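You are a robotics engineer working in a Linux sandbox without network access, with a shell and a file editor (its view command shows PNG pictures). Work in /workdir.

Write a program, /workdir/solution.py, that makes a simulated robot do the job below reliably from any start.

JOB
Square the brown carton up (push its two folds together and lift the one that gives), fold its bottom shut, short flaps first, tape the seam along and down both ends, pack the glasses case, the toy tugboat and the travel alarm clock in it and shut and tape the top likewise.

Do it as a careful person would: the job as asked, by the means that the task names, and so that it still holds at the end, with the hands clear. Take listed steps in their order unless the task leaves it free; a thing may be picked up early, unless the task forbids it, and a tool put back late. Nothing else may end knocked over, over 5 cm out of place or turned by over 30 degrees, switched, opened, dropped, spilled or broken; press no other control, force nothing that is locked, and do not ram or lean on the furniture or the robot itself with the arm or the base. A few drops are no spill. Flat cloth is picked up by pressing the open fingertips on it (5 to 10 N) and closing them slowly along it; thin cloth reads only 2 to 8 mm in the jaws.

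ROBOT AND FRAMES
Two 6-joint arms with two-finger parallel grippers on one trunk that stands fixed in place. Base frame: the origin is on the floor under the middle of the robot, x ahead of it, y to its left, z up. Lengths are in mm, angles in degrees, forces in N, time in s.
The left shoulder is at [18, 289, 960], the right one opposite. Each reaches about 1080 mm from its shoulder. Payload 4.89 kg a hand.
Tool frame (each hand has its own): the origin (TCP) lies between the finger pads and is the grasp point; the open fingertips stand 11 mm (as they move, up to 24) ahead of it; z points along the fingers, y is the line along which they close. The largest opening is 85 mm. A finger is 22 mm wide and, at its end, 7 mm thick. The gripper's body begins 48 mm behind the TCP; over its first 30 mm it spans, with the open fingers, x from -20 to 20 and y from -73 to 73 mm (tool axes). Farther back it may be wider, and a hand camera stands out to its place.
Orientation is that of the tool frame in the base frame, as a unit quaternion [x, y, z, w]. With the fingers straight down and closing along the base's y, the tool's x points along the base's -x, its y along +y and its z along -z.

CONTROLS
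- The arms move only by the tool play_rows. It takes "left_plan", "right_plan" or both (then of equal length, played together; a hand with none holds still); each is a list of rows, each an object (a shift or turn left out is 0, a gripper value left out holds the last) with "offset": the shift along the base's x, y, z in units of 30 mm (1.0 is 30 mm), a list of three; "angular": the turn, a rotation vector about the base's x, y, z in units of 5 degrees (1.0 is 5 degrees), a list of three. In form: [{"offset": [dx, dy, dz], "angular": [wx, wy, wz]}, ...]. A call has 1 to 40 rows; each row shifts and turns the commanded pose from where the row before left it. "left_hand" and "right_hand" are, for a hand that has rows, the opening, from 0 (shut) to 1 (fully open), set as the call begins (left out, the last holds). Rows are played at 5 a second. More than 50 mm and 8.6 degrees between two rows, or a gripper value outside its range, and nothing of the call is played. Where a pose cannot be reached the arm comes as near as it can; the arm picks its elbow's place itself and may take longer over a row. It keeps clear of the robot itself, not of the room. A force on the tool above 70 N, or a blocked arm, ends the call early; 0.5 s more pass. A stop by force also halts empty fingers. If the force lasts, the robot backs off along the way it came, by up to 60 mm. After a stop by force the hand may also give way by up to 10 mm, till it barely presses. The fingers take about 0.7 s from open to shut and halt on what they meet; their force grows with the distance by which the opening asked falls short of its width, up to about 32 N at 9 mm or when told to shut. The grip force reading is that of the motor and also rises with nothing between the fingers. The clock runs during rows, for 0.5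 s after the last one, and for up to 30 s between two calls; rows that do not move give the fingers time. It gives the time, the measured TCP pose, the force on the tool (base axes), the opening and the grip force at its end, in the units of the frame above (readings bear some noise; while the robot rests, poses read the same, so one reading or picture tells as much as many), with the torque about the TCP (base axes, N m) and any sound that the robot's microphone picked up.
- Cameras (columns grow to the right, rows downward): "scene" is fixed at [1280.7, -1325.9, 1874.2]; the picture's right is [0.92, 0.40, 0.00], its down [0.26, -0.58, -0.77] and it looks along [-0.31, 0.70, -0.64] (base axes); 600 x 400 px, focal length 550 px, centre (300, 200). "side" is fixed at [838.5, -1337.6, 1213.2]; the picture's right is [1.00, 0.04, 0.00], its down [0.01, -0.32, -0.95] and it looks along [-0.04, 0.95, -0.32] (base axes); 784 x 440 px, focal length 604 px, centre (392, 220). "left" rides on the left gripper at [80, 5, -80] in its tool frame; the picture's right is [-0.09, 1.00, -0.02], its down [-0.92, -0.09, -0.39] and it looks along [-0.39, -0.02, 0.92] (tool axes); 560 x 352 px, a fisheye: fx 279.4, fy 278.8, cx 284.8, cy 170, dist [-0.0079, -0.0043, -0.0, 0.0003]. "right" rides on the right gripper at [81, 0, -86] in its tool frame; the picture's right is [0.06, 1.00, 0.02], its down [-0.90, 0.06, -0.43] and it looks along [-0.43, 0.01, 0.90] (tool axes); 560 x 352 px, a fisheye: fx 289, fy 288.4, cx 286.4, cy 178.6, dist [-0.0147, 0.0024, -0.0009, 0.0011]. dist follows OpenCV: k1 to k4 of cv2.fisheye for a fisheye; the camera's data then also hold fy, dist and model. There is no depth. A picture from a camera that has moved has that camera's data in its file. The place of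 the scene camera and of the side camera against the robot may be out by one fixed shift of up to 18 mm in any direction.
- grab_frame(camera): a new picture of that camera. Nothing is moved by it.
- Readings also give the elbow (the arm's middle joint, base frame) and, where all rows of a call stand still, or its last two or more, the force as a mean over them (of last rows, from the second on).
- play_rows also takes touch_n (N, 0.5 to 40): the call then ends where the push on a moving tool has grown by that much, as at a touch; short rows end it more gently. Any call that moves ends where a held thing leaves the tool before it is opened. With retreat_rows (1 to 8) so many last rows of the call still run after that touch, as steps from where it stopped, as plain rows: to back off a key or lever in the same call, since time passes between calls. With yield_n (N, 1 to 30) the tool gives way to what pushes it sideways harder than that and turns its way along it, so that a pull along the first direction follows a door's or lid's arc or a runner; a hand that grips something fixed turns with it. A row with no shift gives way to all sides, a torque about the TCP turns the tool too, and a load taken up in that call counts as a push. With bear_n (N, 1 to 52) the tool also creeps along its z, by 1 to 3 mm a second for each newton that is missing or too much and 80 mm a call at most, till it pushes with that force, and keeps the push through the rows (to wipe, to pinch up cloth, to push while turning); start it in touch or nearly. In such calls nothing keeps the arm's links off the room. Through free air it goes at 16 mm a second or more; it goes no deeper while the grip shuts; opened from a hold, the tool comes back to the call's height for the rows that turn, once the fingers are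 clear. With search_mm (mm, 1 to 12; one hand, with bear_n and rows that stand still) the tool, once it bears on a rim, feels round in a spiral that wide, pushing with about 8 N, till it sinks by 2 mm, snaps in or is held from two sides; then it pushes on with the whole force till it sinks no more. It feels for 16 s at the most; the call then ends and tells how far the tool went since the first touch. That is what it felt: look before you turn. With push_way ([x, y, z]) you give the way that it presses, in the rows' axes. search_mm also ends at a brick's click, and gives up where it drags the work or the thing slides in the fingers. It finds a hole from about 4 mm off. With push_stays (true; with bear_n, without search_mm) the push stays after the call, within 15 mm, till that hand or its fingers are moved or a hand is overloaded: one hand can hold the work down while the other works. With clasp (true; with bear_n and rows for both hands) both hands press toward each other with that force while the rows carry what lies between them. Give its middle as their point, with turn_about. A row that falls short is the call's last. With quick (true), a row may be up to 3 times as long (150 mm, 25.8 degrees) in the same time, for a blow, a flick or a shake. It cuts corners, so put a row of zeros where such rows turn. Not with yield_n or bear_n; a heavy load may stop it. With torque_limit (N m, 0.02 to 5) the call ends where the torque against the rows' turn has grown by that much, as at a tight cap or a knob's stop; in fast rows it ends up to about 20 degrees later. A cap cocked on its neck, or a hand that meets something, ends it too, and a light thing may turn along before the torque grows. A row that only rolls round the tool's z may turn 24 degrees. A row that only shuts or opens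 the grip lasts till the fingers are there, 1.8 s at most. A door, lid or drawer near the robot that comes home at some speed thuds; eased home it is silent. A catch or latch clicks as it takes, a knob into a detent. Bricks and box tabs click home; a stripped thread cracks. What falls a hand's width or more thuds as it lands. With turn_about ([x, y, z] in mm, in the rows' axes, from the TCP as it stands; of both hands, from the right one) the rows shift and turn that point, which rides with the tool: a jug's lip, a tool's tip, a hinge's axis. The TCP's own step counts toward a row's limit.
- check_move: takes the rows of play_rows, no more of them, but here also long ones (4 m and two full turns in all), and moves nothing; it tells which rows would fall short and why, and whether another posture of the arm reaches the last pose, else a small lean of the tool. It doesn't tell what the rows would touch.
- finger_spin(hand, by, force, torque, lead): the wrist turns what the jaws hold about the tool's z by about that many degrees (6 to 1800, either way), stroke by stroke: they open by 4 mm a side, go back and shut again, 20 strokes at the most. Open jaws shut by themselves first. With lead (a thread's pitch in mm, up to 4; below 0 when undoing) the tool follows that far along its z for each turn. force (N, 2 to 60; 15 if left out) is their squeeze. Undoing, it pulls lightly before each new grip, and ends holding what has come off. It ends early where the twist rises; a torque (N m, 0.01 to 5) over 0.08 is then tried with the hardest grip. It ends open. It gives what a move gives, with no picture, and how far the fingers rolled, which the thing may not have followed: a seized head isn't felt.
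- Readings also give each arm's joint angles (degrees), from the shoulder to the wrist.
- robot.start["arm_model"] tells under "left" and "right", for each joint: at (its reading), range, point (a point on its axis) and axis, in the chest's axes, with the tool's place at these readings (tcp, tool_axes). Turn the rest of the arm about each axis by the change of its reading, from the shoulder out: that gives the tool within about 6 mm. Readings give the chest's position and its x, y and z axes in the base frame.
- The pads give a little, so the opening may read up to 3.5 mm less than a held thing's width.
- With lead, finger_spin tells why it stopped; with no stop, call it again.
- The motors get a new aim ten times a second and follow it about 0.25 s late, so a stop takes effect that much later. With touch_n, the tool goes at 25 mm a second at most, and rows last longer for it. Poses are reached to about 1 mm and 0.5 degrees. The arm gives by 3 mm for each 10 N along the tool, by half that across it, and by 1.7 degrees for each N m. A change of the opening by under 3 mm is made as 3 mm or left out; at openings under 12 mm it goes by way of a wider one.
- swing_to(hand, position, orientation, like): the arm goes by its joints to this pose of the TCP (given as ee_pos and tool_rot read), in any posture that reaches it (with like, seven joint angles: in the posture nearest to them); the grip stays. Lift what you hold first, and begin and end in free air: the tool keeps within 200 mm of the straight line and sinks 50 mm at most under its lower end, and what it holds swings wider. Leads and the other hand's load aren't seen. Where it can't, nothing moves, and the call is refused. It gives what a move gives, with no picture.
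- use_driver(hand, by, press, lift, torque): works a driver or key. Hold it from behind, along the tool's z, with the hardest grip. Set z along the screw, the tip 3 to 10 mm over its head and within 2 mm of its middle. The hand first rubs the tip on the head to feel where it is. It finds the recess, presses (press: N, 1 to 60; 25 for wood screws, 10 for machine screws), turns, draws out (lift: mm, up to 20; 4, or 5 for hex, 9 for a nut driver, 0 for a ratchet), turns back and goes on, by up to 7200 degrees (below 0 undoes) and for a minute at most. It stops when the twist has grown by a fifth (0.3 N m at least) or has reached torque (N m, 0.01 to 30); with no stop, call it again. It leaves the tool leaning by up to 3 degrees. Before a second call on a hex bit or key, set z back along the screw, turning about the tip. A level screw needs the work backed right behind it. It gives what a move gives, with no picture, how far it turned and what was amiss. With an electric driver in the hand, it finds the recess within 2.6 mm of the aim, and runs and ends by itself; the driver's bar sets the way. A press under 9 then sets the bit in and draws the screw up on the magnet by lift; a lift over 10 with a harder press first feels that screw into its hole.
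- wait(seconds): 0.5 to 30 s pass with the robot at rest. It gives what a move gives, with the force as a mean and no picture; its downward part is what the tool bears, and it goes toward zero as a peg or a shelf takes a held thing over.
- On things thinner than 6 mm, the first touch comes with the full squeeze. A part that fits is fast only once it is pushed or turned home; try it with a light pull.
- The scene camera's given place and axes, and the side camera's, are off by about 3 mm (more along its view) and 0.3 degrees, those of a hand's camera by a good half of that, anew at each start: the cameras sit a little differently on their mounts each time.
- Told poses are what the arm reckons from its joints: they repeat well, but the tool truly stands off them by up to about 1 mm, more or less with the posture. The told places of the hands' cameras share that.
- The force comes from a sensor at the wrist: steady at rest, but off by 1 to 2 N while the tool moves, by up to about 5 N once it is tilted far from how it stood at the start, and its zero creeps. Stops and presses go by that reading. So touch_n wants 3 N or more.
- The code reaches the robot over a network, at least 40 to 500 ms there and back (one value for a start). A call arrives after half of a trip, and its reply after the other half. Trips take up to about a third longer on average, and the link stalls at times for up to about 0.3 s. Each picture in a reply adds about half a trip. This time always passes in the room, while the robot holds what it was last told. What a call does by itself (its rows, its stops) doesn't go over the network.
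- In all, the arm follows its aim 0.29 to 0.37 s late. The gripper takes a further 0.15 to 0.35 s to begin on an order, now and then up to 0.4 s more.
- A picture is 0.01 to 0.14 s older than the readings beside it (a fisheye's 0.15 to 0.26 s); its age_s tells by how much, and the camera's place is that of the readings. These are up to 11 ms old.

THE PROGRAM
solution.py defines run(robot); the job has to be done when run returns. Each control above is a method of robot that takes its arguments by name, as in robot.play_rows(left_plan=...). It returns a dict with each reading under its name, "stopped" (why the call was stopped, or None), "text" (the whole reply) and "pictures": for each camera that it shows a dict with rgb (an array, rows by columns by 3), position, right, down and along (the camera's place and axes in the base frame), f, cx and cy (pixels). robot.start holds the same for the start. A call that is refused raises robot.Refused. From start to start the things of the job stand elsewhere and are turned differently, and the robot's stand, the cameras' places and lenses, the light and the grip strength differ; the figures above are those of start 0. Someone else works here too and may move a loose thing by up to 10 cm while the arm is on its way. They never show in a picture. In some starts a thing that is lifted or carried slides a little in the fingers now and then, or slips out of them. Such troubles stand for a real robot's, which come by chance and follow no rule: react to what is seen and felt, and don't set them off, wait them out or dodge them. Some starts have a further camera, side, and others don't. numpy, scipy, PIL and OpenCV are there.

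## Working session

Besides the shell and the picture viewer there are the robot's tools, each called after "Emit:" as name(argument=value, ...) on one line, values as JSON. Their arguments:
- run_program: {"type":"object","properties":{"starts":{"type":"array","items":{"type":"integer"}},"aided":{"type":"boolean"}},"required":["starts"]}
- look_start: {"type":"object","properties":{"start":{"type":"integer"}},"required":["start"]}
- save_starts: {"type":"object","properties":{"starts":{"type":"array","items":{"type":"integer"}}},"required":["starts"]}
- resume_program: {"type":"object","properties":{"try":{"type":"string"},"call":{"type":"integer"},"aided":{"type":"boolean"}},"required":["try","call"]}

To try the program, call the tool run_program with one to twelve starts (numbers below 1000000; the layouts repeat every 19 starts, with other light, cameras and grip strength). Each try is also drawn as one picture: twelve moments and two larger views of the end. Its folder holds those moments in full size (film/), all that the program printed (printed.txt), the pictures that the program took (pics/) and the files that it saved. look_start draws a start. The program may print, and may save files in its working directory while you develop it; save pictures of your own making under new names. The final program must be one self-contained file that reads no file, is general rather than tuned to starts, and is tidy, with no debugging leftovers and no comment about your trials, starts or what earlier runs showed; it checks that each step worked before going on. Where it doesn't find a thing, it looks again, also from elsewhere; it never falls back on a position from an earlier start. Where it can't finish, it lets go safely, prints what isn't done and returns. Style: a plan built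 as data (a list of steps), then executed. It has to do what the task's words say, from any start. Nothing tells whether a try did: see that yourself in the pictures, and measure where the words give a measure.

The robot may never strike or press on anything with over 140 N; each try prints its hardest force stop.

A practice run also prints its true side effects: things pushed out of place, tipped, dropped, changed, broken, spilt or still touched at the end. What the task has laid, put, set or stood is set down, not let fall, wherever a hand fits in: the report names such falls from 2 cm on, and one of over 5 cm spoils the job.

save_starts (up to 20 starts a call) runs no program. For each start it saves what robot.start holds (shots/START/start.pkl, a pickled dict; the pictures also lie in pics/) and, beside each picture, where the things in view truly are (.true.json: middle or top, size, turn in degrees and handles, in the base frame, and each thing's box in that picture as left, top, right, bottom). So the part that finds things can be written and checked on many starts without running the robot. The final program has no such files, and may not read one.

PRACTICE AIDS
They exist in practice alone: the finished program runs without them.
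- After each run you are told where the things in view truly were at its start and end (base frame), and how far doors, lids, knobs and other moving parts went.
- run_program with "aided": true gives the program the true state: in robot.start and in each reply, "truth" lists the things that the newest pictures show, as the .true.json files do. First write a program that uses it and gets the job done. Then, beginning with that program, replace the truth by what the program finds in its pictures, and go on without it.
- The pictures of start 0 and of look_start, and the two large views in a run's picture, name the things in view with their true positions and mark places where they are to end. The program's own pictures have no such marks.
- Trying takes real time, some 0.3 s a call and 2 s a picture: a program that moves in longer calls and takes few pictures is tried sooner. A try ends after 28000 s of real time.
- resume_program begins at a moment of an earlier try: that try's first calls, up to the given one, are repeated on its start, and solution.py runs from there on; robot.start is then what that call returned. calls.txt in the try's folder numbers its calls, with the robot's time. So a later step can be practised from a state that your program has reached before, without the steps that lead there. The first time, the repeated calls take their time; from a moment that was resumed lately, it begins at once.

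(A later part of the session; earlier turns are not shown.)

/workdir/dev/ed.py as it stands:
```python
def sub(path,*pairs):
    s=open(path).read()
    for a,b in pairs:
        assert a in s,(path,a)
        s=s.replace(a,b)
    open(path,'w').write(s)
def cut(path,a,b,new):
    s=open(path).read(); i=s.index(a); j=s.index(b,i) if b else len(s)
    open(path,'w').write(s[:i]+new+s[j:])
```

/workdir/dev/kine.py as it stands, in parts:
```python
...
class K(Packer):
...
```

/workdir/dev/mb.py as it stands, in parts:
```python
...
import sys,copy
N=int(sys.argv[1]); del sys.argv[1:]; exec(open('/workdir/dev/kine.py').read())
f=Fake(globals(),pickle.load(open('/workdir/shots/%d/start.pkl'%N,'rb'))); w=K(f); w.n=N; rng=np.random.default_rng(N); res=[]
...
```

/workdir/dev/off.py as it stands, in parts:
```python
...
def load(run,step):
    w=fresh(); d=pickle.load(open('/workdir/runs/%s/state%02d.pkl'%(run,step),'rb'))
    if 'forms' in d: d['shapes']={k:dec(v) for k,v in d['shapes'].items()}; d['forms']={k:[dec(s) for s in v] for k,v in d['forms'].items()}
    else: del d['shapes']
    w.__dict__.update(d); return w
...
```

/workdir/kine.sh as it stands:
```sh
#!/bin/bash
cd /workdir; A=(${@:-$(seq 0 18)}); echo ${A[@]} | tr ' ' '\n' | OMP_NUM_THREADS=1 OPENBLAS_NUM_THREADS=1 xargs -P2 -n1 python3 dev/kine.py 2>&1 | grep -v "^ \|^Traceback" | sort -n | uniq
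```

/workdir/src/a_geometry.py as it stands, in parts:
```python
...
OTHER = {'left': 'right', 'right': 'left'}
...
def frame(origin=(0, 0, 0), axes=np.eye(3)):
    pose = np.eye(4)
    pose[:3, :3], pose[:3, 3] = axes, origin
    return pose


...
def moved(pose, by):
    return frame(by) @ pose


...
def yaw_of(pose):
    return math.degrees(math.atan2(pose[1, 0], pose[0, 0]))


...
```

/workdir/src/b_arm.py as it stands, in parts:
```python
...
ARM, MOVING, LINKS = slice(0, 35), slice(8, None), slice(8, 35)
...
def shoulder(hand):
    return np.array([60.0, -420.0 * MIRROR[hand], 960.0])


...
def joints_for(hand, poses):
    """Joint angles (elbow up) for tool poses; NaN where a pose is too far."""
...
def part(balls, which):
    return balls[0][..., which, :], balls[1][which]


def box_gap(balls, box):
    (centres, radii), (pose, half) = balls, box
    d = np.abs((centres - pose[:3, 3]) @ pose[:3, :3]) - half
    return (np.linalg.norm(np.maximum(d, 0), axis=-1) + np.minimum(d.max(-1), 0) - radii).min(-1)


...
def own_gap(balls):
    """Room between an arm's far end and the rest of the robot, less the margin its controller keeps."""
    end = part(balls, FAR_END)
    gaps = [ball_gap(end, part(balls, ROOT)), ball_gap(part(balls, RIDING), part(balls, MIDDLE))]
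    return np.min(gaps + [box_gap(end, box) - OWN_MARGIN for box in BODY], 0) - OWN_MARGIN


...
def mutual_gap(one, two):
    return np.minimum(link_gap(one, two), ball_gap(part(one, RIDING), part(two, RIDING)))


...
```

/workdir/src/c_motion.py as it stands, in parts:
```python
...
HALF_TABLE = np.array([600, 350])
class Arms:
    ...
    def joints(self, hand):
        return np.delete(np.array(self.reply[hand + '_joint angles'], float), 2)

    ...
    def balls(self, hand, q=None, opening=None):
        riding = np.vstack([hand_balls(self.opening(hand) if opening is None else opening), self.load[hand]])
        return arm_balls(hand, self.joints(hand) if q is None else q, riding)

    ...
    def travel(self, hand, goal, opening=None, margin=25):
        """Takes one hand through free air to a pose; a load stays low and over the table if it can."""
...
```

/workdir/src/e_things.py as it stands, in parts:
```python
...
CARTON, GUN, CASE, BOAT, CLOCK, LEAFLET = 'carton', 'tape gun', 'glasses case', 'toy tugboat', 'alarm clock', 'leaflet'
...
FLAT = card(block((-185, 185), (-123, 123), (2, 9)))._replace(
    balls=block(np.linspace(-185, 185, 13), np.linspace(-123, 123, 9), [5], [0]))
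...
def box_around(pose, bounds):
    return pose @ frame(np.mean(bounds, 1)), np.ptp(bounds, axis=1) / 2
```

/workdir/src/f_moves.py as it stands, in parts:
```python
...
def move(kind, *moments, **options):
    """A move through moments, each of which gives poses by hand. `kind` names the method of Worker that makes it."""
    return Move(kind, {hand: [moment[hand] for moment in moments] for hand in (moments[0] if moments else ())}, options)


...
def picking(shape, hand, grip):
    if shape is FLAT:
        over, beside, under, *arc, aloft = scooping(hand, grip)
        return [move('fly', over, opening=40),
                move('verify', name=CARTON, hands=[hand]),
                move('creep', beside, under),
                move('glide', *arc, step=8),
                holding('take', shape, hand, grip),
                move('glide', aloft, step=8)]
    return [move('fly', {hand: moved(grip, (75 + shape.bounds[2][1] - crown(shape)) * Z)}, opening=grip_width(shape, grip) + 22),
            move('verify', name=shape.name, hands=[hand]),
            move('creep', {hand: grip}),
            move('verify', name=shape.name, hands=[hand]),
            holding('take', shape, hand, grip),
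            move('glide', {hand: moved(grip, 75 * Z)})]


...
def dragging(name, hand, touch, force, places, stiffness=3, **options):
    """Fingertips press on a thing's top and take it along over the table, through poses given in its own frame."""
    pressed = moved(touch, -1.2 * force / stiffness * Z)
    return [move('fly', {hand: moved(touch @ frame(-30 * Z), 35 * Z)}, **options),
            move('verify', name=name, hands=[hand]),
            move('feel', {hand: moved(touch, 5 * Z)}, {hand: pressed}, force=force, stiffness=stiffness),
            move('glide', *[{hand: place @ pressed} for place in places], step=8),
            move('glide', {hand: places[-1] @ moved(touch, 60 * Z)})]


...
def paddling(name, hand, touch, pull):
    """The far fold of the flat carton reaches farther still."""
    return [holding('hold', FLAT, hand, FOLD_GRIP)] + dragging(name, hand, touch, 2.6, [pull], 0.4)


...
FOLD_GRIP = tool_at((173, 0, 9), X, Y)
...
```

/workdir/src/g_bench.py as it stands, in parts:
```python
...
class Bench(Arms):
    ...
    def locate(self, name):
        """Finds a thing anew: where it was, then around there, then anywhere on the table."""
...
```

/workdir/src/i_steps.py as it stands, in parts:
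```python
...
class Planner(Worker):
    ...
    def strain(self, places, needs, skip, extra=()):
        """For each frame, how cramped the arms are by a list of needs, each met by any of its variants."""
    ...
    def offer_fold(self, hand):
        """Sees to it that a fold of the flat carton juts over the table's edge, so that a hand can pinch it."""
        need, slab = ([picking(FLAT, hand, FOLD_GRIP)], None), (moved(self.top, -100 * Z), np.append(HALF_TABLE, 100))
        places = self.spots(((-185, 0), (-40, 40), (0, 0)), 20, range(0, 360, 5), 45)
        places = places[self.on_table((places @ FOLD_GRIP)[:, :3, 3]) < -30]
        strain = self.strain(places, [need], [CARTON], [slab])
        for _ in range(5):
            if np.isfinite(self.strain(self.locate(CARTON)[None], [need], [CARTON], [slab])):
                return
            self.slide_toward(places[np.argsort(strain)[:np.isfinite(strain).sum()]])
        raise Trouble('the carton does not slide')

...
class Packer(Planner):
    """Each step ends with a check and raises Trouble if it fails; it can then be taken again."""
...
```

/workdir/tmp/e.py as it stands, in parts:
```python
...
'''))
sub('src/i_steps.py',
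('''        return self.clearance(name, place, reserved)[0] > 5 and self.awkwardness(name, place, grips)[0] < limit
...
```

```bash
cd /workdir && cat src/g_bench.py src/e_things.py
```

```text
# ---------------------------------------------------------------- finding the things

class Bench(Arms):
    """The arms together with what they have found out about the table and the things on it."""

    def __init__(self, robot):
        super().__init__(robot)
        self.places, self.shapes, self.mounts, self.doubts = {}, {}, {}, {}
        self.sighted = HANDS
        self.forms = {shape.name: [each for each in SHAPES if each.name == shape.name] for shape in SHAPES}

    def note(self, name, pose, shape=None):
        self.places[name], self.shapes[name] = pose, shape or self.shapes[name]
        self.things[name] = box_around(pose, self.shapes[name].bounds)
        if name == LEAFLET:
            self.things[name] = box_around(pose @ frame((0, -96, 0)) @ turn(X, -24), ((-210, 210), (0, 170), (0, 295)))

    def shot(self, hand):
        picture = self.robot.grab_frame(camera=hand)['pictures'][hand]
        axes = Rotation.from_matrix(np.column_stack([picture[axis] for axis in ('right', 'down', 'along')])).as_matrix()
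        self.mounts[hand] = inv(self.pose(hand)) @ frame(picture['position'], axes)
        return picture, tuple(map(np.concatenate, zip(*[self.balls(each) for each in HANDS])))

    def sight(self, shot, without, height=0):
        """The table as a picture shows it, without some of the known things."""
        sight = Sight(shot, moved(self.top, height * Z), HALF_TABLE - 10, 1.5)
        sight.seen &= ~sight.covered([corners(BODY[0])])
        sight.seen &= ~sight.covered([apply(self.places[name], body * 1.04) for name in without
                                      for body in self.shapes[name].bodies + [TAPE_ROLL] * (name == GUN)])
        return sight.balance()

    def sight_on_carton(self, shot, without):
        """A sight in which the flat carton has the table's grey, so that what lies on it stands out."""
        sight = self.sight(shot, set(without) - {CARTON}, FLAT.bounds[2, 1])
        within_rim = sight.covered([apply(self.places[CARTON], FLAT.bodies[0] * 1.04)]) & sight.seen
        hue = sight.colour - sight.colour.mean(-1, keepdims=True)
        if within_rim.any():
            sight.colour[within_rim & (np.linalg.norm(hue - np.median(hue[within_rim], 0), axis=-1) < 0.25)] = 0
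        return sight

    def others(self, name):
        return [other for other in self.places if other != name and other in self.things]

    def rest(self, *hands):
        for hand in hands:
            if distance(self.aim[hand], lookout(hand))[0] > 5:
                self.travel(hand, lookout(hand))

    def make_way(self, hand, poses):
        """Takes the other arm aside if it is near to where a hand is to go."""
        if mutual_gap(self.balls(hand, joints_for(hand, poses)), self.balls(OTHER[hand])).min() < 60:
            self.rest(OTHER[hand])

    def overview(self):
        """Pictures of the whole table, taken by both hands from high up. They also tell whether a camera is dazzled."""
        shots = []
        for ahead, lean in ((150, 15), (0, -10)):
            self.play({hand: lookout(hand, ahead, lean) for hand in HANDS}, rest=3, grips=dict.fromkeys(HANDS, STROKE))
            shots += [self.shot(hand) for hand in HANDS]
        self.sighted = [hand for hand, (picture, _) in zip(HANDS, shots) if np.mean(picture['rgb'] > 245) < 0.35] or HANDS
        return shots

    def look(self, box, margin, sides, tilts=(0, 15, 30, 45, 55)):
        """Takes a camera to where it sees all of a box, leaning toward one of the sides, and takes a picture."""
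        points, views = corners(box), []
        target = points.mean(0)
        for hand in self.sighted:
            poses, costs = [], []
            for tilt, around, roll in itertools.product(tilts, range(-50, 51, 25), range(0, 360, 30)):
                toward = apply(turn(Z, around), unit(sides[hand] * (1, 1, 0)))
                camera = tool_at(target, leaning(toward, tilt), toward) @ turn(Z, roll)
                local = apply(inv(camera), points)
                back = max(((np.abs(local[:, :2]) + margin) / (0.9, 0.42) - local[:, 2:]).max(), 250)
                for farther in (0, 200, 400, 600):
                    poses.append(camera @ frame(-Z * (back + farther)) @ turn(X, -9) @ inv(self.mounts[hand]))
                    costs.append(tilt + back / 10 + abs(around) / 3 + farther / 2)
            q = joints_for(hand, np.array(poses))
            costs = costs + 0.1 * np.abs(q - self.joints(hand)).max(-1) + 5 * (q[:, 4] - EASY_BEND).clip(0)
            views += [(costs[k], hand, poses[k], q[k]) for k in np.flatnonzero(joint_room(q) > 6)]
        for _, hand, pose, q in sorted(views, key=lambda view: view[0]):
            balls, resting = self.balls(hand, q, STROKE), self.balls(OTHER[hand], joints_for(OTHER[hand], lookout(OTHER[hand])))
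            if min(own_gap(balls), self.room_gap(balls), mutual_gap(balls, resting)) > 25:
                if box_gap(self.balls(OTHER[hand]), box) < 150:
                    self.rest(OTHER[hand])
                self.make_way(hand, [pose])
                self.travel(hand, pose, STROKE)
                return self.shot(hand)
        raise Trouble('no camera gets the view that is needed')

    def is_taped(self, top):
        """Whether a band of another colour shows along the seam and down each end of the carton."""
        def share(shot, face, length, contrast):
            sight = Sight(shot, face, (length / 2, 60), 1)
            colour = cv2.blur(sight.colour, (5, 1))
            middle, sides = np.median(colour[48:72], 0), np.median(np.vstack([colour[:24], colour[-24:]]), 0)
            print('   ', (100 * np.linalg.norm(middle - sides, axis=-1))[::int(length / 10)].round().astype(int))  # DEBUG
            return np.mean(np.linalg.norm(middle - sides, axis=-1) > contrast)

        place, shares = self.places[CARTON], []
        for end in (place @ turn(Z, 90 - 90 * MIRROR[hand]) for hand in reversed(self.sighted)):
            edge = box_around(end, ((40, HALF_LENGTH), (-60, 60), (top - 70, top)))
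            shot = self.look(edge, 25, dict.fromkeys(HANDS, end[:3, 0]), (45, 55))
            shares += [share(shot, end @ frame((55, 0, top)), 110, 0.04),
                       share(shot, end @ frame((HALF_LENGTH, 0, top - 23)) @ turn(Y, 90), 36, 0.3)]
        return min(shares) > 0.7

    def is_packed(self, name):
        """Whether enough of a thing's tint stands out from the floor of the open carton, deep shadows aside."""
        place = self.locate(CARTON)
        shot = self.look(self.things[CARTON], 50, {hand: MIRROR[hand] * place[:3, 0] for hand in HANDS}, (0, 15))
        sight = Sight(shot, place @ frame(30 * Z), (HALF_LENGTH, HALF_WIDTH))
        light = sight.colour.max(-1)
        sight.seen &= light > np.median(light) - 0.4
        sight.colour -= light[..., None]
        sight.colour -= np.median(sight.colour[sight.seen], 0)
        area = np.sum(sight.shows(self.shapes[name].tint) > 0) * sight.cell ** 2
        print('  packed', name, area)  # DEBUG
        return area > {CASE: 2500, BOAT: 300, CLOCK: 500}[name]

    def recognise(self, name, sights, least):
        """Notes where, and in which of its forms, the sights show a thing. Returns whether they do so well enough."""
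        def merit(pair):
            found, form = pair
            quality = found.quality - 0.1 * (name == GUN and form is not TAPE_GUN)
            return quality > least, quality if name == GUN else found.cover * (1 + 0.01 * (pair is fits[0]))

        fits = [(search(sights, shape.tint, shape.bodies), shape) for shape in self.forms[name]]
        (pose, _, _), shape = best = max(fits, key=merit)
        seen(self, name, fits, sights)  # DEBUG
        if not merit(best)[0]:
            return False
        middle = frame(np.mean(shape.bounds, 1))
        ways = [pose, pose @ middle @ turn(Z, 180) @ inv(middle)]
        if shape is FLAT:
            pose = max(ways, key=lambda way: sum(sight.shows('white')[sight.covered([apply(way, LABEL)])].clip(0).sum()
                                                 for sight in sights))
        elif name == CARTON:
            pose = min(ways, key=lambda way: way[1, 0])
        self.note(name, pose, shape)
        return True

    def spot(self, name, shots, without, least):
        """Looks in pictures for a thing on the table, and then on the flat carton."""
        views = [self.sight] + [self.sight_on_carton] * (CARTON in without and self.shapes[CARTON] is FLAT)
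        return any(self.recognise(name, [view(shot, without) for shot in shots], least) for view in views)

    def locate(self, name):
        """Finds a thing anew: where it was, then around there, then anywhere on the table."""
        misses = 0
        for _ in range(6):
            before = box_around(self.places[name], self.shapes[name].bounds)
            sides = {hand: shoulder(hand) - before[0][:3, 3] for hand in HANDS}
            if name == CARTON and len(self.shapes[name].bodies) > 1:
                sides = {hand: MIRROR[hand] * before[0][:3, 0] for hand in HANDS}
            shot = self.look(before, 25 + 0.3 * before[1][2] + 60 * (misses % 2), sides)
            if self.spot(name, [shot], self.others(name), 0.55):
                shift = distance(before[0], self.things[name][0])[0]
                if shift > 7:
                    self.doubts.pop(name, None)
                if shift < 40:
                    return self.places[name]
            else:
                misses += 1
                if misses % 2 == 0:
                    self.rest(*HANDS)
                    self.find_all(self.overview())
        raise Unseen('the %s is not to be seen as it should be' % name)

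    def find_all(self, shots):
        """Looks for every thing in the pictures; returns the names of those it did not find."""
        found = []
        for name in self.forms:
            if self.spot(name, shots, found, 0.35):
                found.append(name)
        return [name for name in self.forms if name not in found]

    def bare_spot(self, shots):
        """A spot of the table within easy reach, far from the things and from all that shows a colour."""
        spots = block(range(400, 850, 25), range(-400, 401, 25), [self.table])
        free = [box_gap((spots[:, None], np.zeros(1)), box) for box in self.things.values()] + [self.on_table(spots)]
        for sight in (self.sight(shot, []) for shot in shots):
            coloured = sight.points[cv2.blur(np.ptp(sight.colour, axis=-1) * sight.seen, (7, 7)) > 0.45][::20]
            free.append(np.linalg.norm(spots[:, None] - coloured, axis=-1).min(-1, initial=110))
        return spots[np.argmax(np.min(free, 0) - 0.1 * np.linalg.norm(spots[:, :2] - AHEAD, axis=1))]

    def feel_table(self, spot):
        """Touches the table with shut fingers, for its exact height."""
        hand = 'left' if spot[1] > 0 else 'right'
        self.travel(hand, tool_at(spot + 35 * Z, Z, -X, (0, 0, fingertip(0))), 0)
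        if not self.shift({hand: -110 * Z}, step=3, touch_n=4):
            raise Trouble('the table is not where it seems to be')
        self.shift({hand: 6 * Z}, rest=3)
        self.press({hand: -Z}, 8, 3.3, self.forces())
        self.table = self.pose(hand)[2, 3] - fingertip(0)
        self.shift({hand: 60 * Z})
        self.rest(hand)

    def find_table(self, shots):
        self.top, self.places, self.things = table_pose(shots, self.table), {}, {}
        missing = self.find_all(shots)
        marker = self.places[LEAFLET][:3, 3] if LEAFLET in self.places else 2 * self.top[:3, 3]
        side = np.sign(apply(inv(self.top), marker)[1])
        self.things['wall'] = (self.top @ frame((0, side * (HALF_TABLE[1] + 200), 0)), np.array([2500, 200, 2000]))
        return missing


def lookout(hand, ahead=0, lean=-10):
    return tool_at((520 + ahead, 230 if hand == 'left' else -400, 1250), leaning(-X, lean), -X)


# ---------------------------------------------------------------- the things, each in a frame that lies on the table

Shape = collections.namedtuple('Shape', 'name tint bodies bounds balls tumble', defaults=[NOTHING, None])
CARTON, GUN, CASE, BOAT, CLOCK, LEAFLET = 'carton', 'tape gun', 'glasses case', 'toy tugboat', 'alarm clock', 'leaflet'
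GOODS = (CASE, BOAT, CLOCK)
HALF_LENGTH, HALF_WIDTH, HALF_HEIGHT, FLAP = 113.75, 78.5, 50.0, 74.0
AJAR = 45.0
ROLLER = np.array([141.5, -50.5, 29])


def card(*bodies):
    points = np.vstack(bodies)
    return Shape(CARTON, 'brown', list(bodies), np.column_stack([points.min(0), points.max(0)]))


def lying(near, far):
    return card(block((-HALF_LENGTH, HALF_LENGTH), (-near, far), (0, 2 * HALF_WIDTH)))


def standing(middle, short=0, near=0, far=None):
    """The carton with its middle at that height, and its upper flaps (short, long at -y, long at +y) folded by these angles."""
    def flap(out, hinge, half, angle):
        return np.array([out * hinge + np.cross(Z, out) * along + Z * rim + leaning(-out, angle) * up
                         for along in (-half, half) for up in (0, FLAP)])

    rim = middle + HALF_HEIGHT
    return card(*[flap(out, HALF_LENGTH, HALF_WIDTH - 5, short) - 4 * Z for out in (-X, X)],
                flap(-Y, HALF_WIDTH, HALF_LENGTH - 5, near), flap(Y, HALF_WIDTH, HALF_LENGTH - 5, near if far is None else far),
                block((-HALF_LENGTH, HALF_LENGTH), (-HALF_WIDTH, HALF_WIDTH), (0, rim)))


def closed(middle):
    """The carton with its upper flaps down; its bounds leave them room to spring back."""
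    return standing(middle, 90, 90)._replace(bounds=standing(middle, 90, AJAR).bounds)


def small(name, tint, size, outline, low, high):
    """A thing to be packed. Its tint shows within an outline, of which the half at +y is given, between two heights."""
    x, y, z = np.array(size) / 2
    body = prism([(u, side * v) for u, v in outline for side in (-1, 1)], low, high)
    return Shape(name, tint, [body], ((-x, x), (-y, y), (0, 2 * z)),
                 block(np.array([-1, 0, 1]) * max(x - y, 0), [0], [z], [max(y, z) + 6]))


def tent(*profile):
    """The standing leaflet; as the light falls, its front shows alone or together with its prop."""
    body = np.array([(x, y, z) for x in (-210, 210) for y, z in profile], float)
    return Shape(LEAFLET, 'printed', [body], ((-210, 210), (-96, 96), (0, 265)))


def on_rim(pitch):
    """The gun as a fall may leave it: on its rim, its weight over the origin and its plate toward +y."""
    tumble = turn(X, 90) @ turn(Z, pitch) @ frame((-28, 5, -29))
    tumble = moved(tumble, -apply(tumble, TAPE_ROLL)[:, 2].min() * Z)
    bodies = [apply(tumble, body) for body in (HANDLE, PLATE, *LOOSE_TAPE, WOUND_TAPE)]
    balls = np.column_stack([apply(tumble, TAPE_GUN.balls[:, :3]), TAPE_GUN.balls[:, 3]])
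    return Shape(GUN, 'warm or bright', bodies, card(*bodies).bounds, balls, tumble)


FLAT = card(block((-185, 185), (-123, 123), (2, 9)))._replace(
    balls=block(np.linspace(-185, 185, 13), np.linspace(-123, 123, 9), [5], [0]))
LABEL = block((25, 125), (-30, 30), [8])
TAPE_ROLL = prism(circle(38, 10, 55) + circle(141, -50, 14), 0, 56)
HUB = prism(circle(36.5, 10, 36), 54, 55)
HANDLE = block((-153, -26), (-26, -6), (13, 46))
PLATE = prism([(-42, -32), (-42, 25), (64, 26), (146, -46), (138, -56)], 0, 2)
WOUND_TAPE = prism(circle(38, 10, 53), 5, 55)
LOOSE_TAPE = [prism([(75, 48), (128, -42), (126, -44)], 5, 55), prism([(122, -40), (132, -62), (146, -58)], 5, 55)]
TAPE_GUN = Shape(GUN, 'red', [HANDLE, HUB], ((-154, 154), (-63, 63), (0, 58)),
                 np.array([(x, y, 29, 34) for x, y in circle(38, 10, 23)[::3] + [(95, -20), (130, -40)]]
                          + [(x, -16, 29, 22) for x in (-50, -90, -132)]))
FLIP = turn_about(np.array([0, -2, 29]), X, 180)
OVERTURNED_GUN = Shape(GUN, 'warm or bright', [apply(FLIP, body) for body in (HANDLE, PLATE, WOUND_TAPE)],
                       ((-154, 154), (-67, 59), (0, 66)), TAPE_GUN.balls * (1, -1, 1, 1))
FALLEN_GUNS = [OVERTURNED_GUN, on_rim(7.3), on_rim(159.5)]
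GLASSES_CASE = small(CASE, 'blue', (140, 52, 32), [(-70, 18), (-62, 26), (62, 26), (70, 18)], 4, 28)
SHAPES = [
    tent((-96, 0), (40, 265)),
    tent((-96, 0), (40, 265), (96, 0)),
    TAPE_GUN,
    FLAT,
    GLASSES_CASE,
    small(CASE, 'blue', (140, 32, 52), [(-69, 14), (69, 14)], 4, 48),
    small(BOAT, 'red', (92, 42, 44), [(-46, 14), (-36, 21), (15, 21), (46, 0)], 6, 22),
    small(BOAT, 'red', (92, 60, 42), [(-44, 11), (44, 11)], 2, 40),
    small(CLOCK, 'yellow', (30, 56, 54), [(-14, 27), (14, 27)], 3, 49),
    small(CLOCK, 'yellow', (54, 56, 30), [(-26, 27), (26, 27)], 2, 28)]


def box_around(pose, bounds):
    return pose @ frame(np.mean(bounds, 1)), np.ptp(bounds, axis=1) / 2
```

```bash
cd /workdir && grep -n -E "carton|Could|draw|STEP|step" runs/076_start224/log.txt | cut -c1-170 | sed -n 1,75p
```

```text
4:  find carton (845,149) 117  0.86/123037
10:  find carton (846,149) 117  0.81/123574
45:3 slide the carton within reach of both hands t220.5
46:  locate carton (850,150) 118  0.99/35465
47:  verify carton -0.10
51:  locate carton (591,105) -51  0.94/33859
52:  verify carton -0.38
56:  locate carton (576,107) -57  0.96/34575
59:  draw tape gun paddling left by (-126,32) to 1198
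60:  locate carton (576,107) 123  0.97/35024
61:  verify carton -0.39
65:  locate carton (508,18) -21  0.99/26395
66:  verify carton -0.24
70:  locate carton (537,-2) -147  1.00/26643
71:  verify carton -0.28
75:  locate carton (530,-6) 48  0.96/26039
76:  verify carton -0.27
80:  locate carton (531,-5) -127  0.95/26148
81:  verify carton 0.05
93:  draw tape gun paddling left by (-126,31) to 1191
94:  locate carton (529,1) -127  1.00/26696
95:  verify carton 0.31
107:  draw tape gun paddling left by (-126,31) to 1191
108:  locate carton (532,6) 53  1.00/27108
109:  verify carton 0.30
121:  draw tape gun paddling left by (-126,32) to 1191
122:  locate carton (535,12) -127  0.99/27637
123:  verify carton 0.21
135:  draw tape gun paddling left by (-126,32) to 1191
136:  locate carton (536,15) -127  0.99/28057
137:  verify carton -0.26
141:  locate carton (539,-7) -125  0.96/26625
142:  verify carton -0.01
154:  draw tape gun paddling left by (-126,31) to 1191
155:  locate carton (537,-0) -125  0.99/27053
156:  verify carton 0.31
168:  draw tape gun paddling left by (-126,31) to 1191
169:  locate carton (541,3) 55  0.99/27428
170:  verify carton 0.27
182:  draw tape gun paddling left by (-126,31) to 1190
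183:  locate carton (544,6) -125  1.00/27770
184:  verify carton 0.23
196:  draw tape gun paddling left by (-126,32) to 1191
197:  locate carton (545,10) 55  0.99/28160
198:  verify carton 0.37
199:Could not bring the tape gun within reach: the carton has moved.
200:TROUBLE the carton has moved t1469
202:  locate carton (545,7) -125  1.00/27775
204:  draw tape gun paddling left by (-126,31) to 1188
205:  locate carton (545,6) -125  1.00/27787
206:  verify carton 0.41
218:  draw tape gun paddling left by (-126,31) to 1190
219:  locate carton (548,14) -125  0.99/28597
220:  verify carton 0.32
232:  draw tape gun paddling left by (-126,31) to 1191
233:  locate carton (550,18) -125  0.99/28981
234:  verify carton -0.25
238:  locate carton (537,-7) -125  0.97/26556
239:  verify carton 0.05
251:  draw tape gun paddling left by (-126,32) to 1191
252:  locate carton (534,-3) -125  1.00/26775
253:  verify carton 0.25
265:  draw tape gun paddling left by (-126,31) to 1191
266:  locate carton (537,2) 54  1.00/27189
267:  verify carton 0.30
272:Could not bring the tape gun within reach: the left hand does not feel what it should press on.
277:  locate carton (537,3) 54  1.00/27122
279:  draw tape gun paddling left by (-126,31) to 1188
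280:  locate carton (537,2) 54  1.00/27138
281:  verify carton 0.53
282:Could not bring the tape gun within reach: the carton has moved.
283:TROUBLE the carton has moved t2178
285:  locate carton (537,2) 54  1.00/27143
287:  draw tape gun paddling left by (-126,31) to 1188
288:  locate carton (537,2) 55  1.00/27158
```

```bash
cd /workdir && sed -n 1,135p src/d_vision.py; cat dev/dbg.py | cut -c1-200
```

```text
# ---------------------------------------------------------------- seeing

AHEAD = (700, 0)
Fit = collections.namedtuple('Fit', 'pose quality cover')


def prism(outline, low, high):
    return np.array([(x, y, z) for x, y in outline for z in (low, high)], float)


def block(*spans):
    return np.array(list(itertools.product(*spans)), float)


def circle(x, y, radius):
    return [(x + radius * cos(a), y + radius * sin(a)) for a in range(0, 360, 20)]


def corners(box):
    return apply(box[0], block(*[(-h, h) for h in box[1]]))


class Sight:
    """A hand camera's picture, cast onto a rectangle of a plane and divided into cells."""

    def __init__(self, shot, plane, half, cell=2.0):
        picture, (centres, radii) = shot
        self.plane, self.half, self.cell = plane, np.array(half[:2], float), cell
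        self.eye = apply(inv(plane), picture['position'])
        u, v = np.meshgrid(*[np.arange(-h, h, cell, dtype=np.float32) for h in self.half])
        self.points = apply(plane, np.stack([u, v, 0 * u], -1))
        rays = self.points - picture['position']
        rays /= np.linalg.norm(rays, axis=-1, keepdims=True)
        x, y, z = (rays @ picture[axis] for axis in ('right', 'down', 'along'))
        angle = np.arctan2(np.hypot(x, y), z)
        scale = angle * np.polyval([*picture['dist'][::-1], 1], angle ** 2) / (np.hypot(x, y) + 1e-9)
        column = np.float32(picture['cx'] - 0.5 + picture['f'] * scale * x)
        row = np.float32(picture['cy'] - 0.5 + picture['fy'] * scale * y)
        height, width = picture['rgb'].shape[:2]
        self.seen = (angle < 0.93) & (column > 1) & (column < width - 2) & (row > 1) & (row < height - 2)
        self.colour = np.log(cv2.remap(np.float32(picture['rgb']), column, row, cv2.INTER_LINEAR) + 4)
        toward = centres - picture['position']
        tangent = (toward ** 2).sum(-1) - radii ** 2
        behind = (rays[::3, ::3] @ toward[tangent > 0].T > np.sqrt(tangent[tangent > 0])).any(-1)
        self.seen &= cv2.resize(np.uint8(behind), self.seen.shape[::-1]) == 0

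    def cast(self, points):
        """Outline, in cells, of a convex body as it appears on the plane."""
        local = apply(inv(self.plane), points) - self.eye
        flat = self.eye[:2] + local[:, :2] * (self.eye[2] / np.maximum(-local[:, 2:], 20))
        return cv2.convexHull(np.float32((flat + self.half) / self.cell))[:, 0]

    def covered(self, bodies):
        return filled(map(self.cast, bodies), self.seen.shape)

    def balance(self, where=True):
        """Takes the table's grey, as it appears in `where`, for neutral."""
        dull = self.seen & where & (np.ptp(self.colour, axis=-1) < 0.33)
        if dull.sum() > 200:
            grey = np.median(self.colour[dull], 0)
            near = dull & (np.ptp(self.colour - grey, axis=-1) < 0.12) & (np.abs(self.colour - grey)[..., 1] < 0.35)
            self.colour = self.colour - (np.median(self.colour[near], 0) if near.any() else grey)
        return self

    def shows(self, tint):
        """For each cell, from -1 (surely not of this tint) over 0 (unseen, or white) to 1 (surely so)."""
        r, g, b = np.moveaxis(self.colour, -1, 0)
        white = np.minimum(b - 0.35, 0.25 - np.abs(r - b))
        margin = {'blue': lambda: b - r - 0.22,
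                  'red': lambda: np.minimum(r - 2 * g + b - 0.15, r - g - 0.33),
                  'yellow': lambda: np.minimum(g - b - 0.25, 2 * g - r - b - 0.2),
                  'brown': lambda: np.minimum(r - b - 0.2, 0.5 - r + g),
                  'white': lambda: white,
                  'warm or bright': lambda: np.maximum(r - b - 0.3, g - 0.3),
                  'printed': lambda: cv2.morphologyEx(cv2.medianBlur(white * self.seen, 3), cv2.MORPH_CLOSE, np.ones((81, 81))),
                  'grey': lambda: np.minimum(2 * (0.12 - np.ptp(self.colour, axis=-1)), 0.3 - g)}[tint]()
        return np.float32(np.clip(margin / 0.1, np.clip(white / 0.1, -1, 0), 1) * self.seen)


def filled(outlines, shape):
    mask = np.zeros(shape, np.uint8)
    for outline in outlines:
        cv2.fillConvexPoly(mask, np.int32(16 * outline), 1, shift=4)
    return mask > 0


def enclosed(values, outlines):
    """Sum of a map within the union of convex outlines."""
    points = np.vstack(outlines)
    low, high = np.clip([points.min(0) - 1, points.max(0) + 2], 0, values.shape[::-1]).astype(int)
    window = values[low[1]:high[1], low[0]:high[0]]
    return float(window[filled([outline - low for outline in outlines], window.shape)].sum()) if window.size else 0


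def fit(sights, tint, bodies, guesses, posed):
    """Finds the pose, posed(x, y, angle), in which convex bodies cover their tint best."""
    def pose_of(p):
        return posed(p[0], p[1], math.degrees(p[2] / size))

    def cost(p):
        there = [apply(pose_of(p), body) for body in bodies]
        return -sum(enclosed(values, [sight.cast(body) for body in there]) for sight, values in zip(sights, maps))

    def descend(p, reach, within):
        simplex = np.vstack([p, p + reach * np.eye(3)])
        return minimize(cost, p, method='Nelder-Mead', options={'initial_simplex': simplex, 'xatol': within, 'fatol': 1e9}).x

    size = np.abs(np.vstack(bodies)[:, :2]).max()
    maps = [cv2.GaussianBlur(sight.shows(tint), (0, 0), min(size / 30, 4)) for sight in sights]
    starts = sorted((np.array([x, y, math.radians(yaw) * size]) for x, y, yaw in guesses), key=cost)[:4]
    best = descend(min((descend(p, size / 5, 2) for p in starts), key=cost), 3, 0.1)
    return Fit(pose_of(best), likeness(sights, tint, bodies, pose_of(best)), -cost(best))


def likeness(sights, tint, bodies, pose):
    """From 0 to 1: how much of the bodies' outline is seen, with their tint within it and none without."""
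    inside, outside, rim = [], [], 0
    for sight in sights:
        values = sight.shows(tint)
        mask, brush = np.uint8(sight.covered([apply(pose, body) for body in bodies])), np.ones((3, 3), np.uint8)
        inner = cv2.erode(mask, brush, iterations=2) > cv2.erode(mask, brush, iterations=5)
        outer = cv2.dilate(mask, brush, iterations=5) > cv2.dilate(mask, brush, iterations=2)
        inside += list(values[inner & (values != 0)] > 0)
        outside += list(values[outer & sight.seen] <= 0)
        rim = max(rim, np.count_nonzero(values[inner]) / max(inner.sum(), 1))
    return np.mean(inside or 0) * np.mean(outside or 0) * math.sqrt(rim)


def doubt(sights, tint, bodies):
    """From -1 to 1: how much better bodies would cover their tint if they lay a finger's width aside, or nowhere."""
    def gain(others):
        changes = np.concatenate([(values * (sight.covered(others) * 1 - mask)).ravel()
                                  for sight, values, mask in zip(sights, maps, masks)])


import pickle, base64, builtins
LOG=open('log.txt','w')
def print(*a): builtins.print(*a,file=LOG,flush=True)
def truth(a,cam='scene'):
    t=a.robot.grab_frame(camera=cam).get('truth')
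    if isinstance(t,dict): t=t.get('things',t)
    return {x['name']:x for x in t or []}
def ang(a,keys='',cam='scene'):
    T=truth(a,cam); d={''.join(w[0] for w in n.split()[2:]):t['now'] for n,t in T.items() if 'now' in t}
    s=' '.join('%s=%s'%kv for kv in d.items())
    t=T.get('brown carton inside')
    return s+(' box %s %s'%(t['top'],t['yaw']) if t else '')
def where(a):
    T=truth(a); return '; '.join('%s %s %s'%(n.split()[-1],t.get('middle',t.get('centre')),t.get('yaw')) for n,t in T.items() if 'carton' not in n)
VERBOSE=[False]
def trace(a,place,kind,ways):
    if VERBOSE[0] and kind in('roll','glide','feel','land','dwell','take'):
        print('   ',kind,' | '.join('%s F%s off%s o%.0f'%(h[0],(place[:3,:3].T@(a.force(h)-a.zero[h])).round(1).tolist(),(place[:3,:3].T@a.offset[h]).round(1).tolist() if kind in('feel','roll') else '
KEEP='aim load table things top half places shapes forms mounts work_spot flat_spot reserved lane quarter side'.split()
KNOWN=SHAPES+[a for p in PLAN for a in p if isinstance(a,Shape)]+FALLEN_GUNS
def enc(s): return next((i for i,k in enumerate(KNOWN) if k is s),tuple(s))
def dec(s): return KNOWN[s] if isinstance(s,int) else Shape(*s)
def dump(w,i):
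    d={k:getattr(w,k) for k in KEEP if hasattr(w,k)}; d['shapes']={k:enc(v) for k,v in w.shapes.items()}; d['forms']={k:[enc(s) for s in v] for k,v in w.forms.items()}
    pickle.dump(d,open('state%02d.pkl'%i,'wb'))
def restore(w,text):
    d=pickle.loads(base64.b64decode(text)); d['shapes']={k:dec(v) for k,v in d['shapes'].items()}; d['forms']={k:[dec(s) for s in v] for k,v in d['forms'].items()}; w.__dict__.update(d)
TN={LEAFLET:'leaflet',GUN:'red tape gun',CASE:'glasses case',BOAT:'toy tugboat',CLOCK:'travel alarm clock'}
TRUTH={}
class Spy:
    def __init__(s,r): s.r=r
    def __getattr__(s,k): return getattr(s.r,k)
    def grab_frame(s,camera):
        g=s.r.grab_frame(camera=camera); t=g.get('truth')
        if isinstance(t,dict): t=t.get('things',t)
        TRUTH.clear(); TRUTH.update({x['name']:x for x in t or []}); return g
def seen(w,name,fits,sights):
    f,shape=max(fits,key=lambda p:p[0].quality-.1*(p[1] is not TAPE_GUN) if name==GUN else (p[0].quality>0.55,p[0].cover)); e=''
    if f.pose is not None:
        t=TRUTH.get(TN.get(name,'brown carton inside'))
        if t and shape is not FLAT:
            d=apply(inv(f.pose),t.get('centre',t.get('top'))); e='err %.0f %.0f %.0f'%(d[0],d[1],wrap(t['yaw']-yaw_of(f.pose),90))+(' tilt %d'%t['tilt'] if t.get('tilt') else '')
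        e='(%.0f,%.0f) %.0f '%(*f.pose[:2,3],yaw_of(f.pose))+e
    print('  locate' if len(sights)==1 else '  find',name.split()[-1],e,' '.join('%.2f/%.0f'%(p[0].quality,p[0].cover) for p in fits))
def troubled(w,e):
    import sys,traceback
    if not isinstance(sys.exc_info()[1],Trouble): builtins.print(traceback.format_exc()[-900:])
    print('TROUBLE',e,'t%.0f'%w.reply['time']); builtins.print('T',STEP[0],e[:110]); print('  TRUTH',ang(w),where(w))
STEP=[0]
def dev_run(robot,first=0,last=99,state=None,verbose=True):
    VERBOSE[0]=verbose; w=Packer(Spy(robot))
    if state: restore(w,state)
    for i,(text,step,*a) in enumerate(PLAN):
        if first<=i<=last:
            dump(w,i); print(i,text,'t%.1f'%w.reply['time']); STEP[0]=i
            if not w.attempt(text,step,*a): builtins.print('GAVE UP'); return
            if verbose and i>4: print('  TRUTH',ang(w))
    dump(w,last+1); print(last+1,'end','t%.1f'%w.reply['time'])
```

```bash
cd /workdir; grep -n -E "carton|Could|draw|STEP|step|flat" runs/076_start262/log.txt | cut -c1-130 | sed -n 3,62p; sed -n 82,92p runs/076_start224/log.txt | cut -c1-150
```

```text
16:  flat [571. 111. 728.] 120 0.12
23:Could not put aside what is in the way: stopped in row 6 (right hand): the held thing left the tool.
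26:  locate carton (844,148) -61  0.99/35954
41:Could not put aside what is in the way: stopped in row 7 (left hand): the held thing left the tool.
44:  locate carton (845,147) -61  0.99/35945
63:3 slide the carton within reach of both hands t323.6
64:  locate carton (847,150) -61  0.98/35877
65:  verify carton -0.67
69:  locate carton (576,109) 120  0.97/35456
72:  draw tape gun paddling left by (-126,33) to 1193
73:  locate carton (575,109) -60  0.97/35477
74:  verify carton -0.67
78:  locate carton (526,-17) -143  1.00/24376
79:  verify carton -0.74
83:  locate carton (540,-22) 51  0.98/25303
84:  verify carton -0.19
96:  draw tape gun paddling left by (-126,31) to 1187
97:  locate carton (555,-12) -130  0.99/26748
98:  verify carton -0.44
110:  draw tape gun paddling left by (-126,32) to 1186
111:  locate carton (556,-15) -130  1.00/26435
112:  verify carton 0.36
113:Could not bring the tape gun within reach: the carton has moved.
114:TROUBLE the carton has moved t694
116:  locate carton (556,-15) 50  1.00/26399
118:  draw tape gun paddling left by (-126,32) to 1188
119:  locate carton (556,-15) 50  1.00/26403
120:  verify carton 0.23
132:  draw tape gun paddling left by (-126,31) to 1187
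133:  locate carton (572,-9) 47  0.98/27264
134:Could not bring the tape gun within reach: there is no room for the left arm at [ 412. -179.  847.].
137:  locate carton (573,-9) -133  1.00/27343
139:  draw tape gun paddling left by (-126,31) to 1188
140:  locate carton (572,-9) 47  1.00/27359
141:Could not bring the tape gun within reach: there is no room for the left arm at [ 412. -178.  847.].
144:  locate carton (573,-9) -134  1.00/27373
146:  draw tape gun paddling left by (-126,32) to 1188
147:  locate carton (572,-9) -133  1.00/27355
148:Could not bring the tape gun within reach: there is no room for the left arm at [ 412. -179.  847.].
151:  locate carton (572,-9) 47  1.00/27362
153:  draw tape gun paddling left by (-126,31) to 1188
154:  locate carton (572,-9) 47  1.00/27366
155:Could not bring the tape gun within reach: there is no room for the left arm at [ 413. -179.  847.].
158:  locate carton (572,-10) 47  1.00/27346
160:  draw tape gun paddling left by (-126,31) to 1188
161:  locate carton (573,-9) -133  1.00/27396
162:Could not bring the tape gun within reach: there is no room for the left arm at [ 413. -179.  847.].
165:  locate carton (572,-9) -133  1.00/27388
167:  draw tape gun paddling left by (-126,32) to 1188
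168:  locate carton (573,-9) -133  1.00/27402
169:Could not bring the tape gun within reach: there is no room for the left arm at [ 412. -178.  847.].
172:  locate carton (572,-9) -133  0.99/27340
174:  draw tape gun paddling left by (-126,31) to 1188
175:  locate carton (572,-9) -133  1.00/27407
176:Could not bring the tape gun within reach: there is no room for the left arm at [ 413. -179.  847.].
    glide l F[1.1,-0.2,-0.8] off o40  t441
    take l F[1.1,-0.2,-0.6] off o8 g42 | r F[0.1,0.1,1.0] off o85 g0  t444
    glide l F[0.7,-0.2,-1.3] off o8  t447
  verify tape gun -0.88
    feel l F[-0.1,0.2,2.1] off[0.0,0.0,-4.1] o8  t480
    glide l F[0.3,-0.1,-0.1] off o8  t485
    glide l F[-0.2,0.1,-0.3] off o8  t487
    glide l F[0.4,0.2,-0.1] off o8  t514
    glide l F[-0.0,0.1,-0.0] off o40  t527
  locate gun (1365,226) 26  1.00/3949 0.52/6587 0.48/6960 0.53/6338
  locate gun (1366,225) 26 err -4 -2 0 1.00/4251 0.51/7356 0.41/7592 0.53/7321
```

```bash
cd /workdir && python3 - <<'E'
import sys; sys.path.insert(0,'dev')
from ed import sub
sub('src/f_moves.py',
("""        return [move('fly', over, opening=40),
                move('verify', name=CARTON, hands=[hand]),
""","""        return [move('fly', over, opening=40),
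"""),
("""    pressed = moved(touch, -1.2 * force / stiffness * Z)
""","""    depth = 1.2 * force / stiffness
    near, pressed = moved(touch, min(5, 13 - depth) * Z), moved(touch, -depth * Z)
"""),
("move('feel', {hand: moved(touch, 5 * Z)}, {hand: pressed},","move('feel', {hand: near}, {hand: pressed},"),
("dragging(name, hand, touch, 2.6, [pull], 0.4)","dragging(name, hand, touch, 4.6, [pull], 0.2)"))
sub('src/i_steps.py',
("""        need, slab = ([picking(FLAT, hand, FOLD_GRIP)], None), (moved(self.top, -100 * Z), np.append(HALF_TABLE, 100))
""","""        def strain_at(places):
            return self.strain(places, [([picking(FLAT, hand, FOLD_GRIP)], None)], [CARTON], [slab, other_shoulder])

        slab = box_around(self.top, [*np.outer(HALF_TABLE, (-1, 1)), (-200, 0)])
        other_shoulder = box_around(frame(shoulder(OTHER[hand])), ((-130, 130), (-250, 250), (-200, 400)))
"""),
("strain = self.strain(places, [need], [CARTON], [slab])","strain = strain_at(places)"),
("if np.isfinite(self.strain(self.locate(CARTON)[None], [need], [CARTON], [slab])):","if np.isfinite(strain_at(self.locate(CARTON)[None])):"))
E
cat dev/r.py; V=1 timeout 500 python3 dev/kine.py 15 2>&1 | cut -c1-160 | tail -40
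```

```text
def run(robot): dev_run(robot)
15 FAIL bring the tape gun within reach: the left arm finds no way to [958. 216. 986.] sim 326 cpu 27 work [592 79 729.] -35 2.76; flat [571 108 729.] 120 0.11;
```

```bash
cd /workdir; cat dev/kine.py | cut -c1-220; cat kv.sh; tail -25 log.txt | cut -c1-150
```

```text
"""Kinematic run of the whole plan on a true layout (no pictures, no forces)."""
exec(open('/workdir/dev/off.py').read())
sys.path.insert(0,'/workdir/dev'); from fake import Fake
def trace(*a): pass
class K(Packer):
    def survey(s):
        bench(s.n,s)
        for h in HANDS:
            p=s.robot.start['pictures'][h]; s.mounts[h]=inv(s.pose(h))@frame(p['position'],Rotation.from_matrix(np.column_stack([p[a] for a in('right','down','along')])).as_matrix())
        s.play({h:lookout(h) for h in HANDS}); s.sighted=os.environ.get('EYE','left right').split()
    def shot(s,h): s.eye=(s.pose(h)@s.mounts[h])[:3,3]
    def sight(s,*a): return None
    def recognise(s,name,sights,least):
        if name==CARTON:
            s.note(name,s.places[name],s.forms[name][0]); F=s.forms[name]
            if len(F)>1 and F[0] is not F[1]:
                v=Sight.__new__(Sight); v.plane,v.half,v.cell=s.top,HALF_TABLE,1.5; v.eye=apply(inv(s.top),s.eye); v.seen=np.zeros((int(s.half[1]/.75),int(s.half[0]/.75)))
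                a,b=(v.covered([apply(s.places[name],x) for x in f.bodies]) for f in F); print('x%d'%((a^b).sum()/100))
        return True
    def feel(s,ways,force,stiffness,step=10): s.glide(ways)
    def land(s,ways): s.glide(ways)
    def roll(s,ways,**k): s.glide(ways)
    def is_taped(s,top):
        for end in (s.places[CARTON]@turn(Z,90-90*MIRROR[h]) for h in reversed(s.sighted)): s.look(box_around(end, ((40, HALF_LENGTH), (-60, 60), (top - 70, top))), 25,dict.fromkeys(HANDS,end[:3,0]),(45,55))
        return True
    def is_packed(s,name):
        place=s.locate(CARTON); s.look(s.things[CARTON], 50, {hand: MIRROR[hand] * place[:3, 0] for hand in HANDS}, (0, 15)); return True
    def dwell(s,*a,**k): pass
    def gauge(s,*a,**k): pass
    def hear(s,*a,**k): pass
    def verify(s,*a,**k): pass
    def take(s,_,hand,width,load): s.grip(hand,width); s.load[hand]=load
def px(p): return np.int32(np.stack([(750-p[...,1])*0.22,(1500-p[...,0])*0.22],-1))
def draw(w,first):
    im=np.full((300,390,3),255,'u1'); h=w.half
    def hull(pts): return cv2.convexHull(px(pts))
    cv2.fillConvexPoly(im,hull(apply(w.top,block((-h[0],h[0]),(-h[1],h[1]),[0]))),(215,215,215))
    for b in w.allres: cv2.fillConvexPoly(im,hull(corners(b)),(170,230,170))
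    C={LEAFLET:(100,100,100),CARTON:(60,120,180),CASE:(200,60,0),BOAT:(0,0,200),CLOCK:(0,190,190),GUN:(0,100,255)}
    for n,c in C.items():
        for B in FIRST[n].bodies:
            cv2.polylines(im,[hull(apply(first[n],B))],True,c)
            cv2.fillConvexPoly(im,hull(apply(w.mid[n],B)),c)
    if w.work_spot is not None: cv2.polylines(im,[hull(apply(w.work_spot,standing(50,0).bodies[0]))],True,(0,0,0))
    cv2.putText(im,str(w.n),(3,16),0,0.6,(0,0,0),2); cv2.imwrite('/tmp/k%02d.png'%w.n,im)
import io,contextlib,os
for n in map(int,sys.argv[1:]):
    f=Fake(globals(),pickle.load(open('/workdir/shots/%d/start.pkl'%n,'rb'))); w=K(f); w.n=n; t=time.time(); out=io.StringIO(); res='ok'; w.allres=[]
    with contextlib.redirect_stdout(out):
        for i,(text,step,*a) in enumerate(PLAN):
            try: step=getattr(K,step.__name__); step(w,*a)
            except Trouble as e: res='FAIL %s: %s'%(text,e); break
            finally:
                if i==0: first=dict(w.places)
                if i==1: w.allres=sum(w.reserved.values(),[])
                if i<=4: w.mid=dict(w.places)
    draw(w,first)
    L=[l.strip() for l in out.getvalue().split('\n') if l and 'locate' not in l and 'arms gap' not in l]
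    print(n,res,'sim %.0f cpu %.0f'%(f.t,time.time()-t),'; '.join(L).replace('.  ',' ').replace('. ',' ') if os.environ.get('V') else '',flush=True)
#!/bin/bash
V=1 /workdir/kine.sh "$@" | sed 's/; x[0-9]*//g; s/glasses //g; s/alarm //g; s/toy //g; s/ 7[0-9][0-9]\.\]/]/g; s/work .*flat[^;]*//; s/park //g; s/\[[-0-9 ]*\] -*[0-9]* //g'
```

```bash
cd /workdir && cat > dev/k15.py <<'E'
import sys
src=open('/workdir/dev/kine.py').read().replace("def px(p)","""def travel(s,hand,goal,opening=None,margin=25):
    if len(s.load[hand])>50:
        ends=np.array([s.joints(hand),joints_for(hand,goal)]); b=s.balls(hand,ends); t=time.time()
        sys.stderr.write('%s own%s mut%s %s at %s %.0f\\n'%(ends.round().astype(int).tolist(),own_gap(b).round(),mutual_gap(b,s.balls(OTHER[hand])).round(),
          {n.split()[-1]:box_gap(part(b,MOVING),x).round().astype(int).tolist() for n,x in s.things.items()},s.places[CARTON][:2,3].round(),yaw_of(s.places[CARTON])))
    Packer.travel(s,hand,goal,opening,margin)
K.travel=travel
def px(p)""")
exec(src)
E
V=1 python3 dev/k15.py 15 2>&1 | cut -c1-330
```

```text
[[60, 57, 49, 54, 149, -123], [7, 71, 35, 171, 101, 95]] own[ 26. 106.] mut[ 77. 386.] {'leaflet': [218, 93], 'gun': [461, 50], 'wall': [306, 178], 'case': [197, 273], 'tugboat': [282, 182], 'clock': [324, 290]} at [556. -23.] -125
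[[5, 53, 69, 188, 99, 94], [60, 57, 49, 54, 149, -123]] own[101.  26.] mut[385.  77.] {'leaflet': [66, 218], 'gun': [63, 358], 'wall': [158, 306], 'case': [263, 197], 'tugboat': [180, 282], 'clock': [318, 324]} at [556. -23.] -125
[[60, 57, 49, 54, 149, -123], [9, 54, 70, 188, 108, 99]] own[26. 90.] mut[ 75. 116.] {'leaflet': [218, 82], 'gun': [358, 50], 'wall': [306, 183], 'case': [197, 267], 'tugboat': [282, 155], 'clock': [324, 326]} at [556. -23.] -125
15 FAIL bring the tape gun within reach: the left arm finds no way to [958. 216. 986.] sim 326 cpu 26 work [592 79 729.] -35 2.76; flat [571 108 729.] 120 0.11; park glasses case right [500 436 729.] -135 0.76; park toy tugboat left [985 303 729.] 60 1.65; park alarm clock left [437 524 729.] -90 1.75; draw tape gun paddling lef
```

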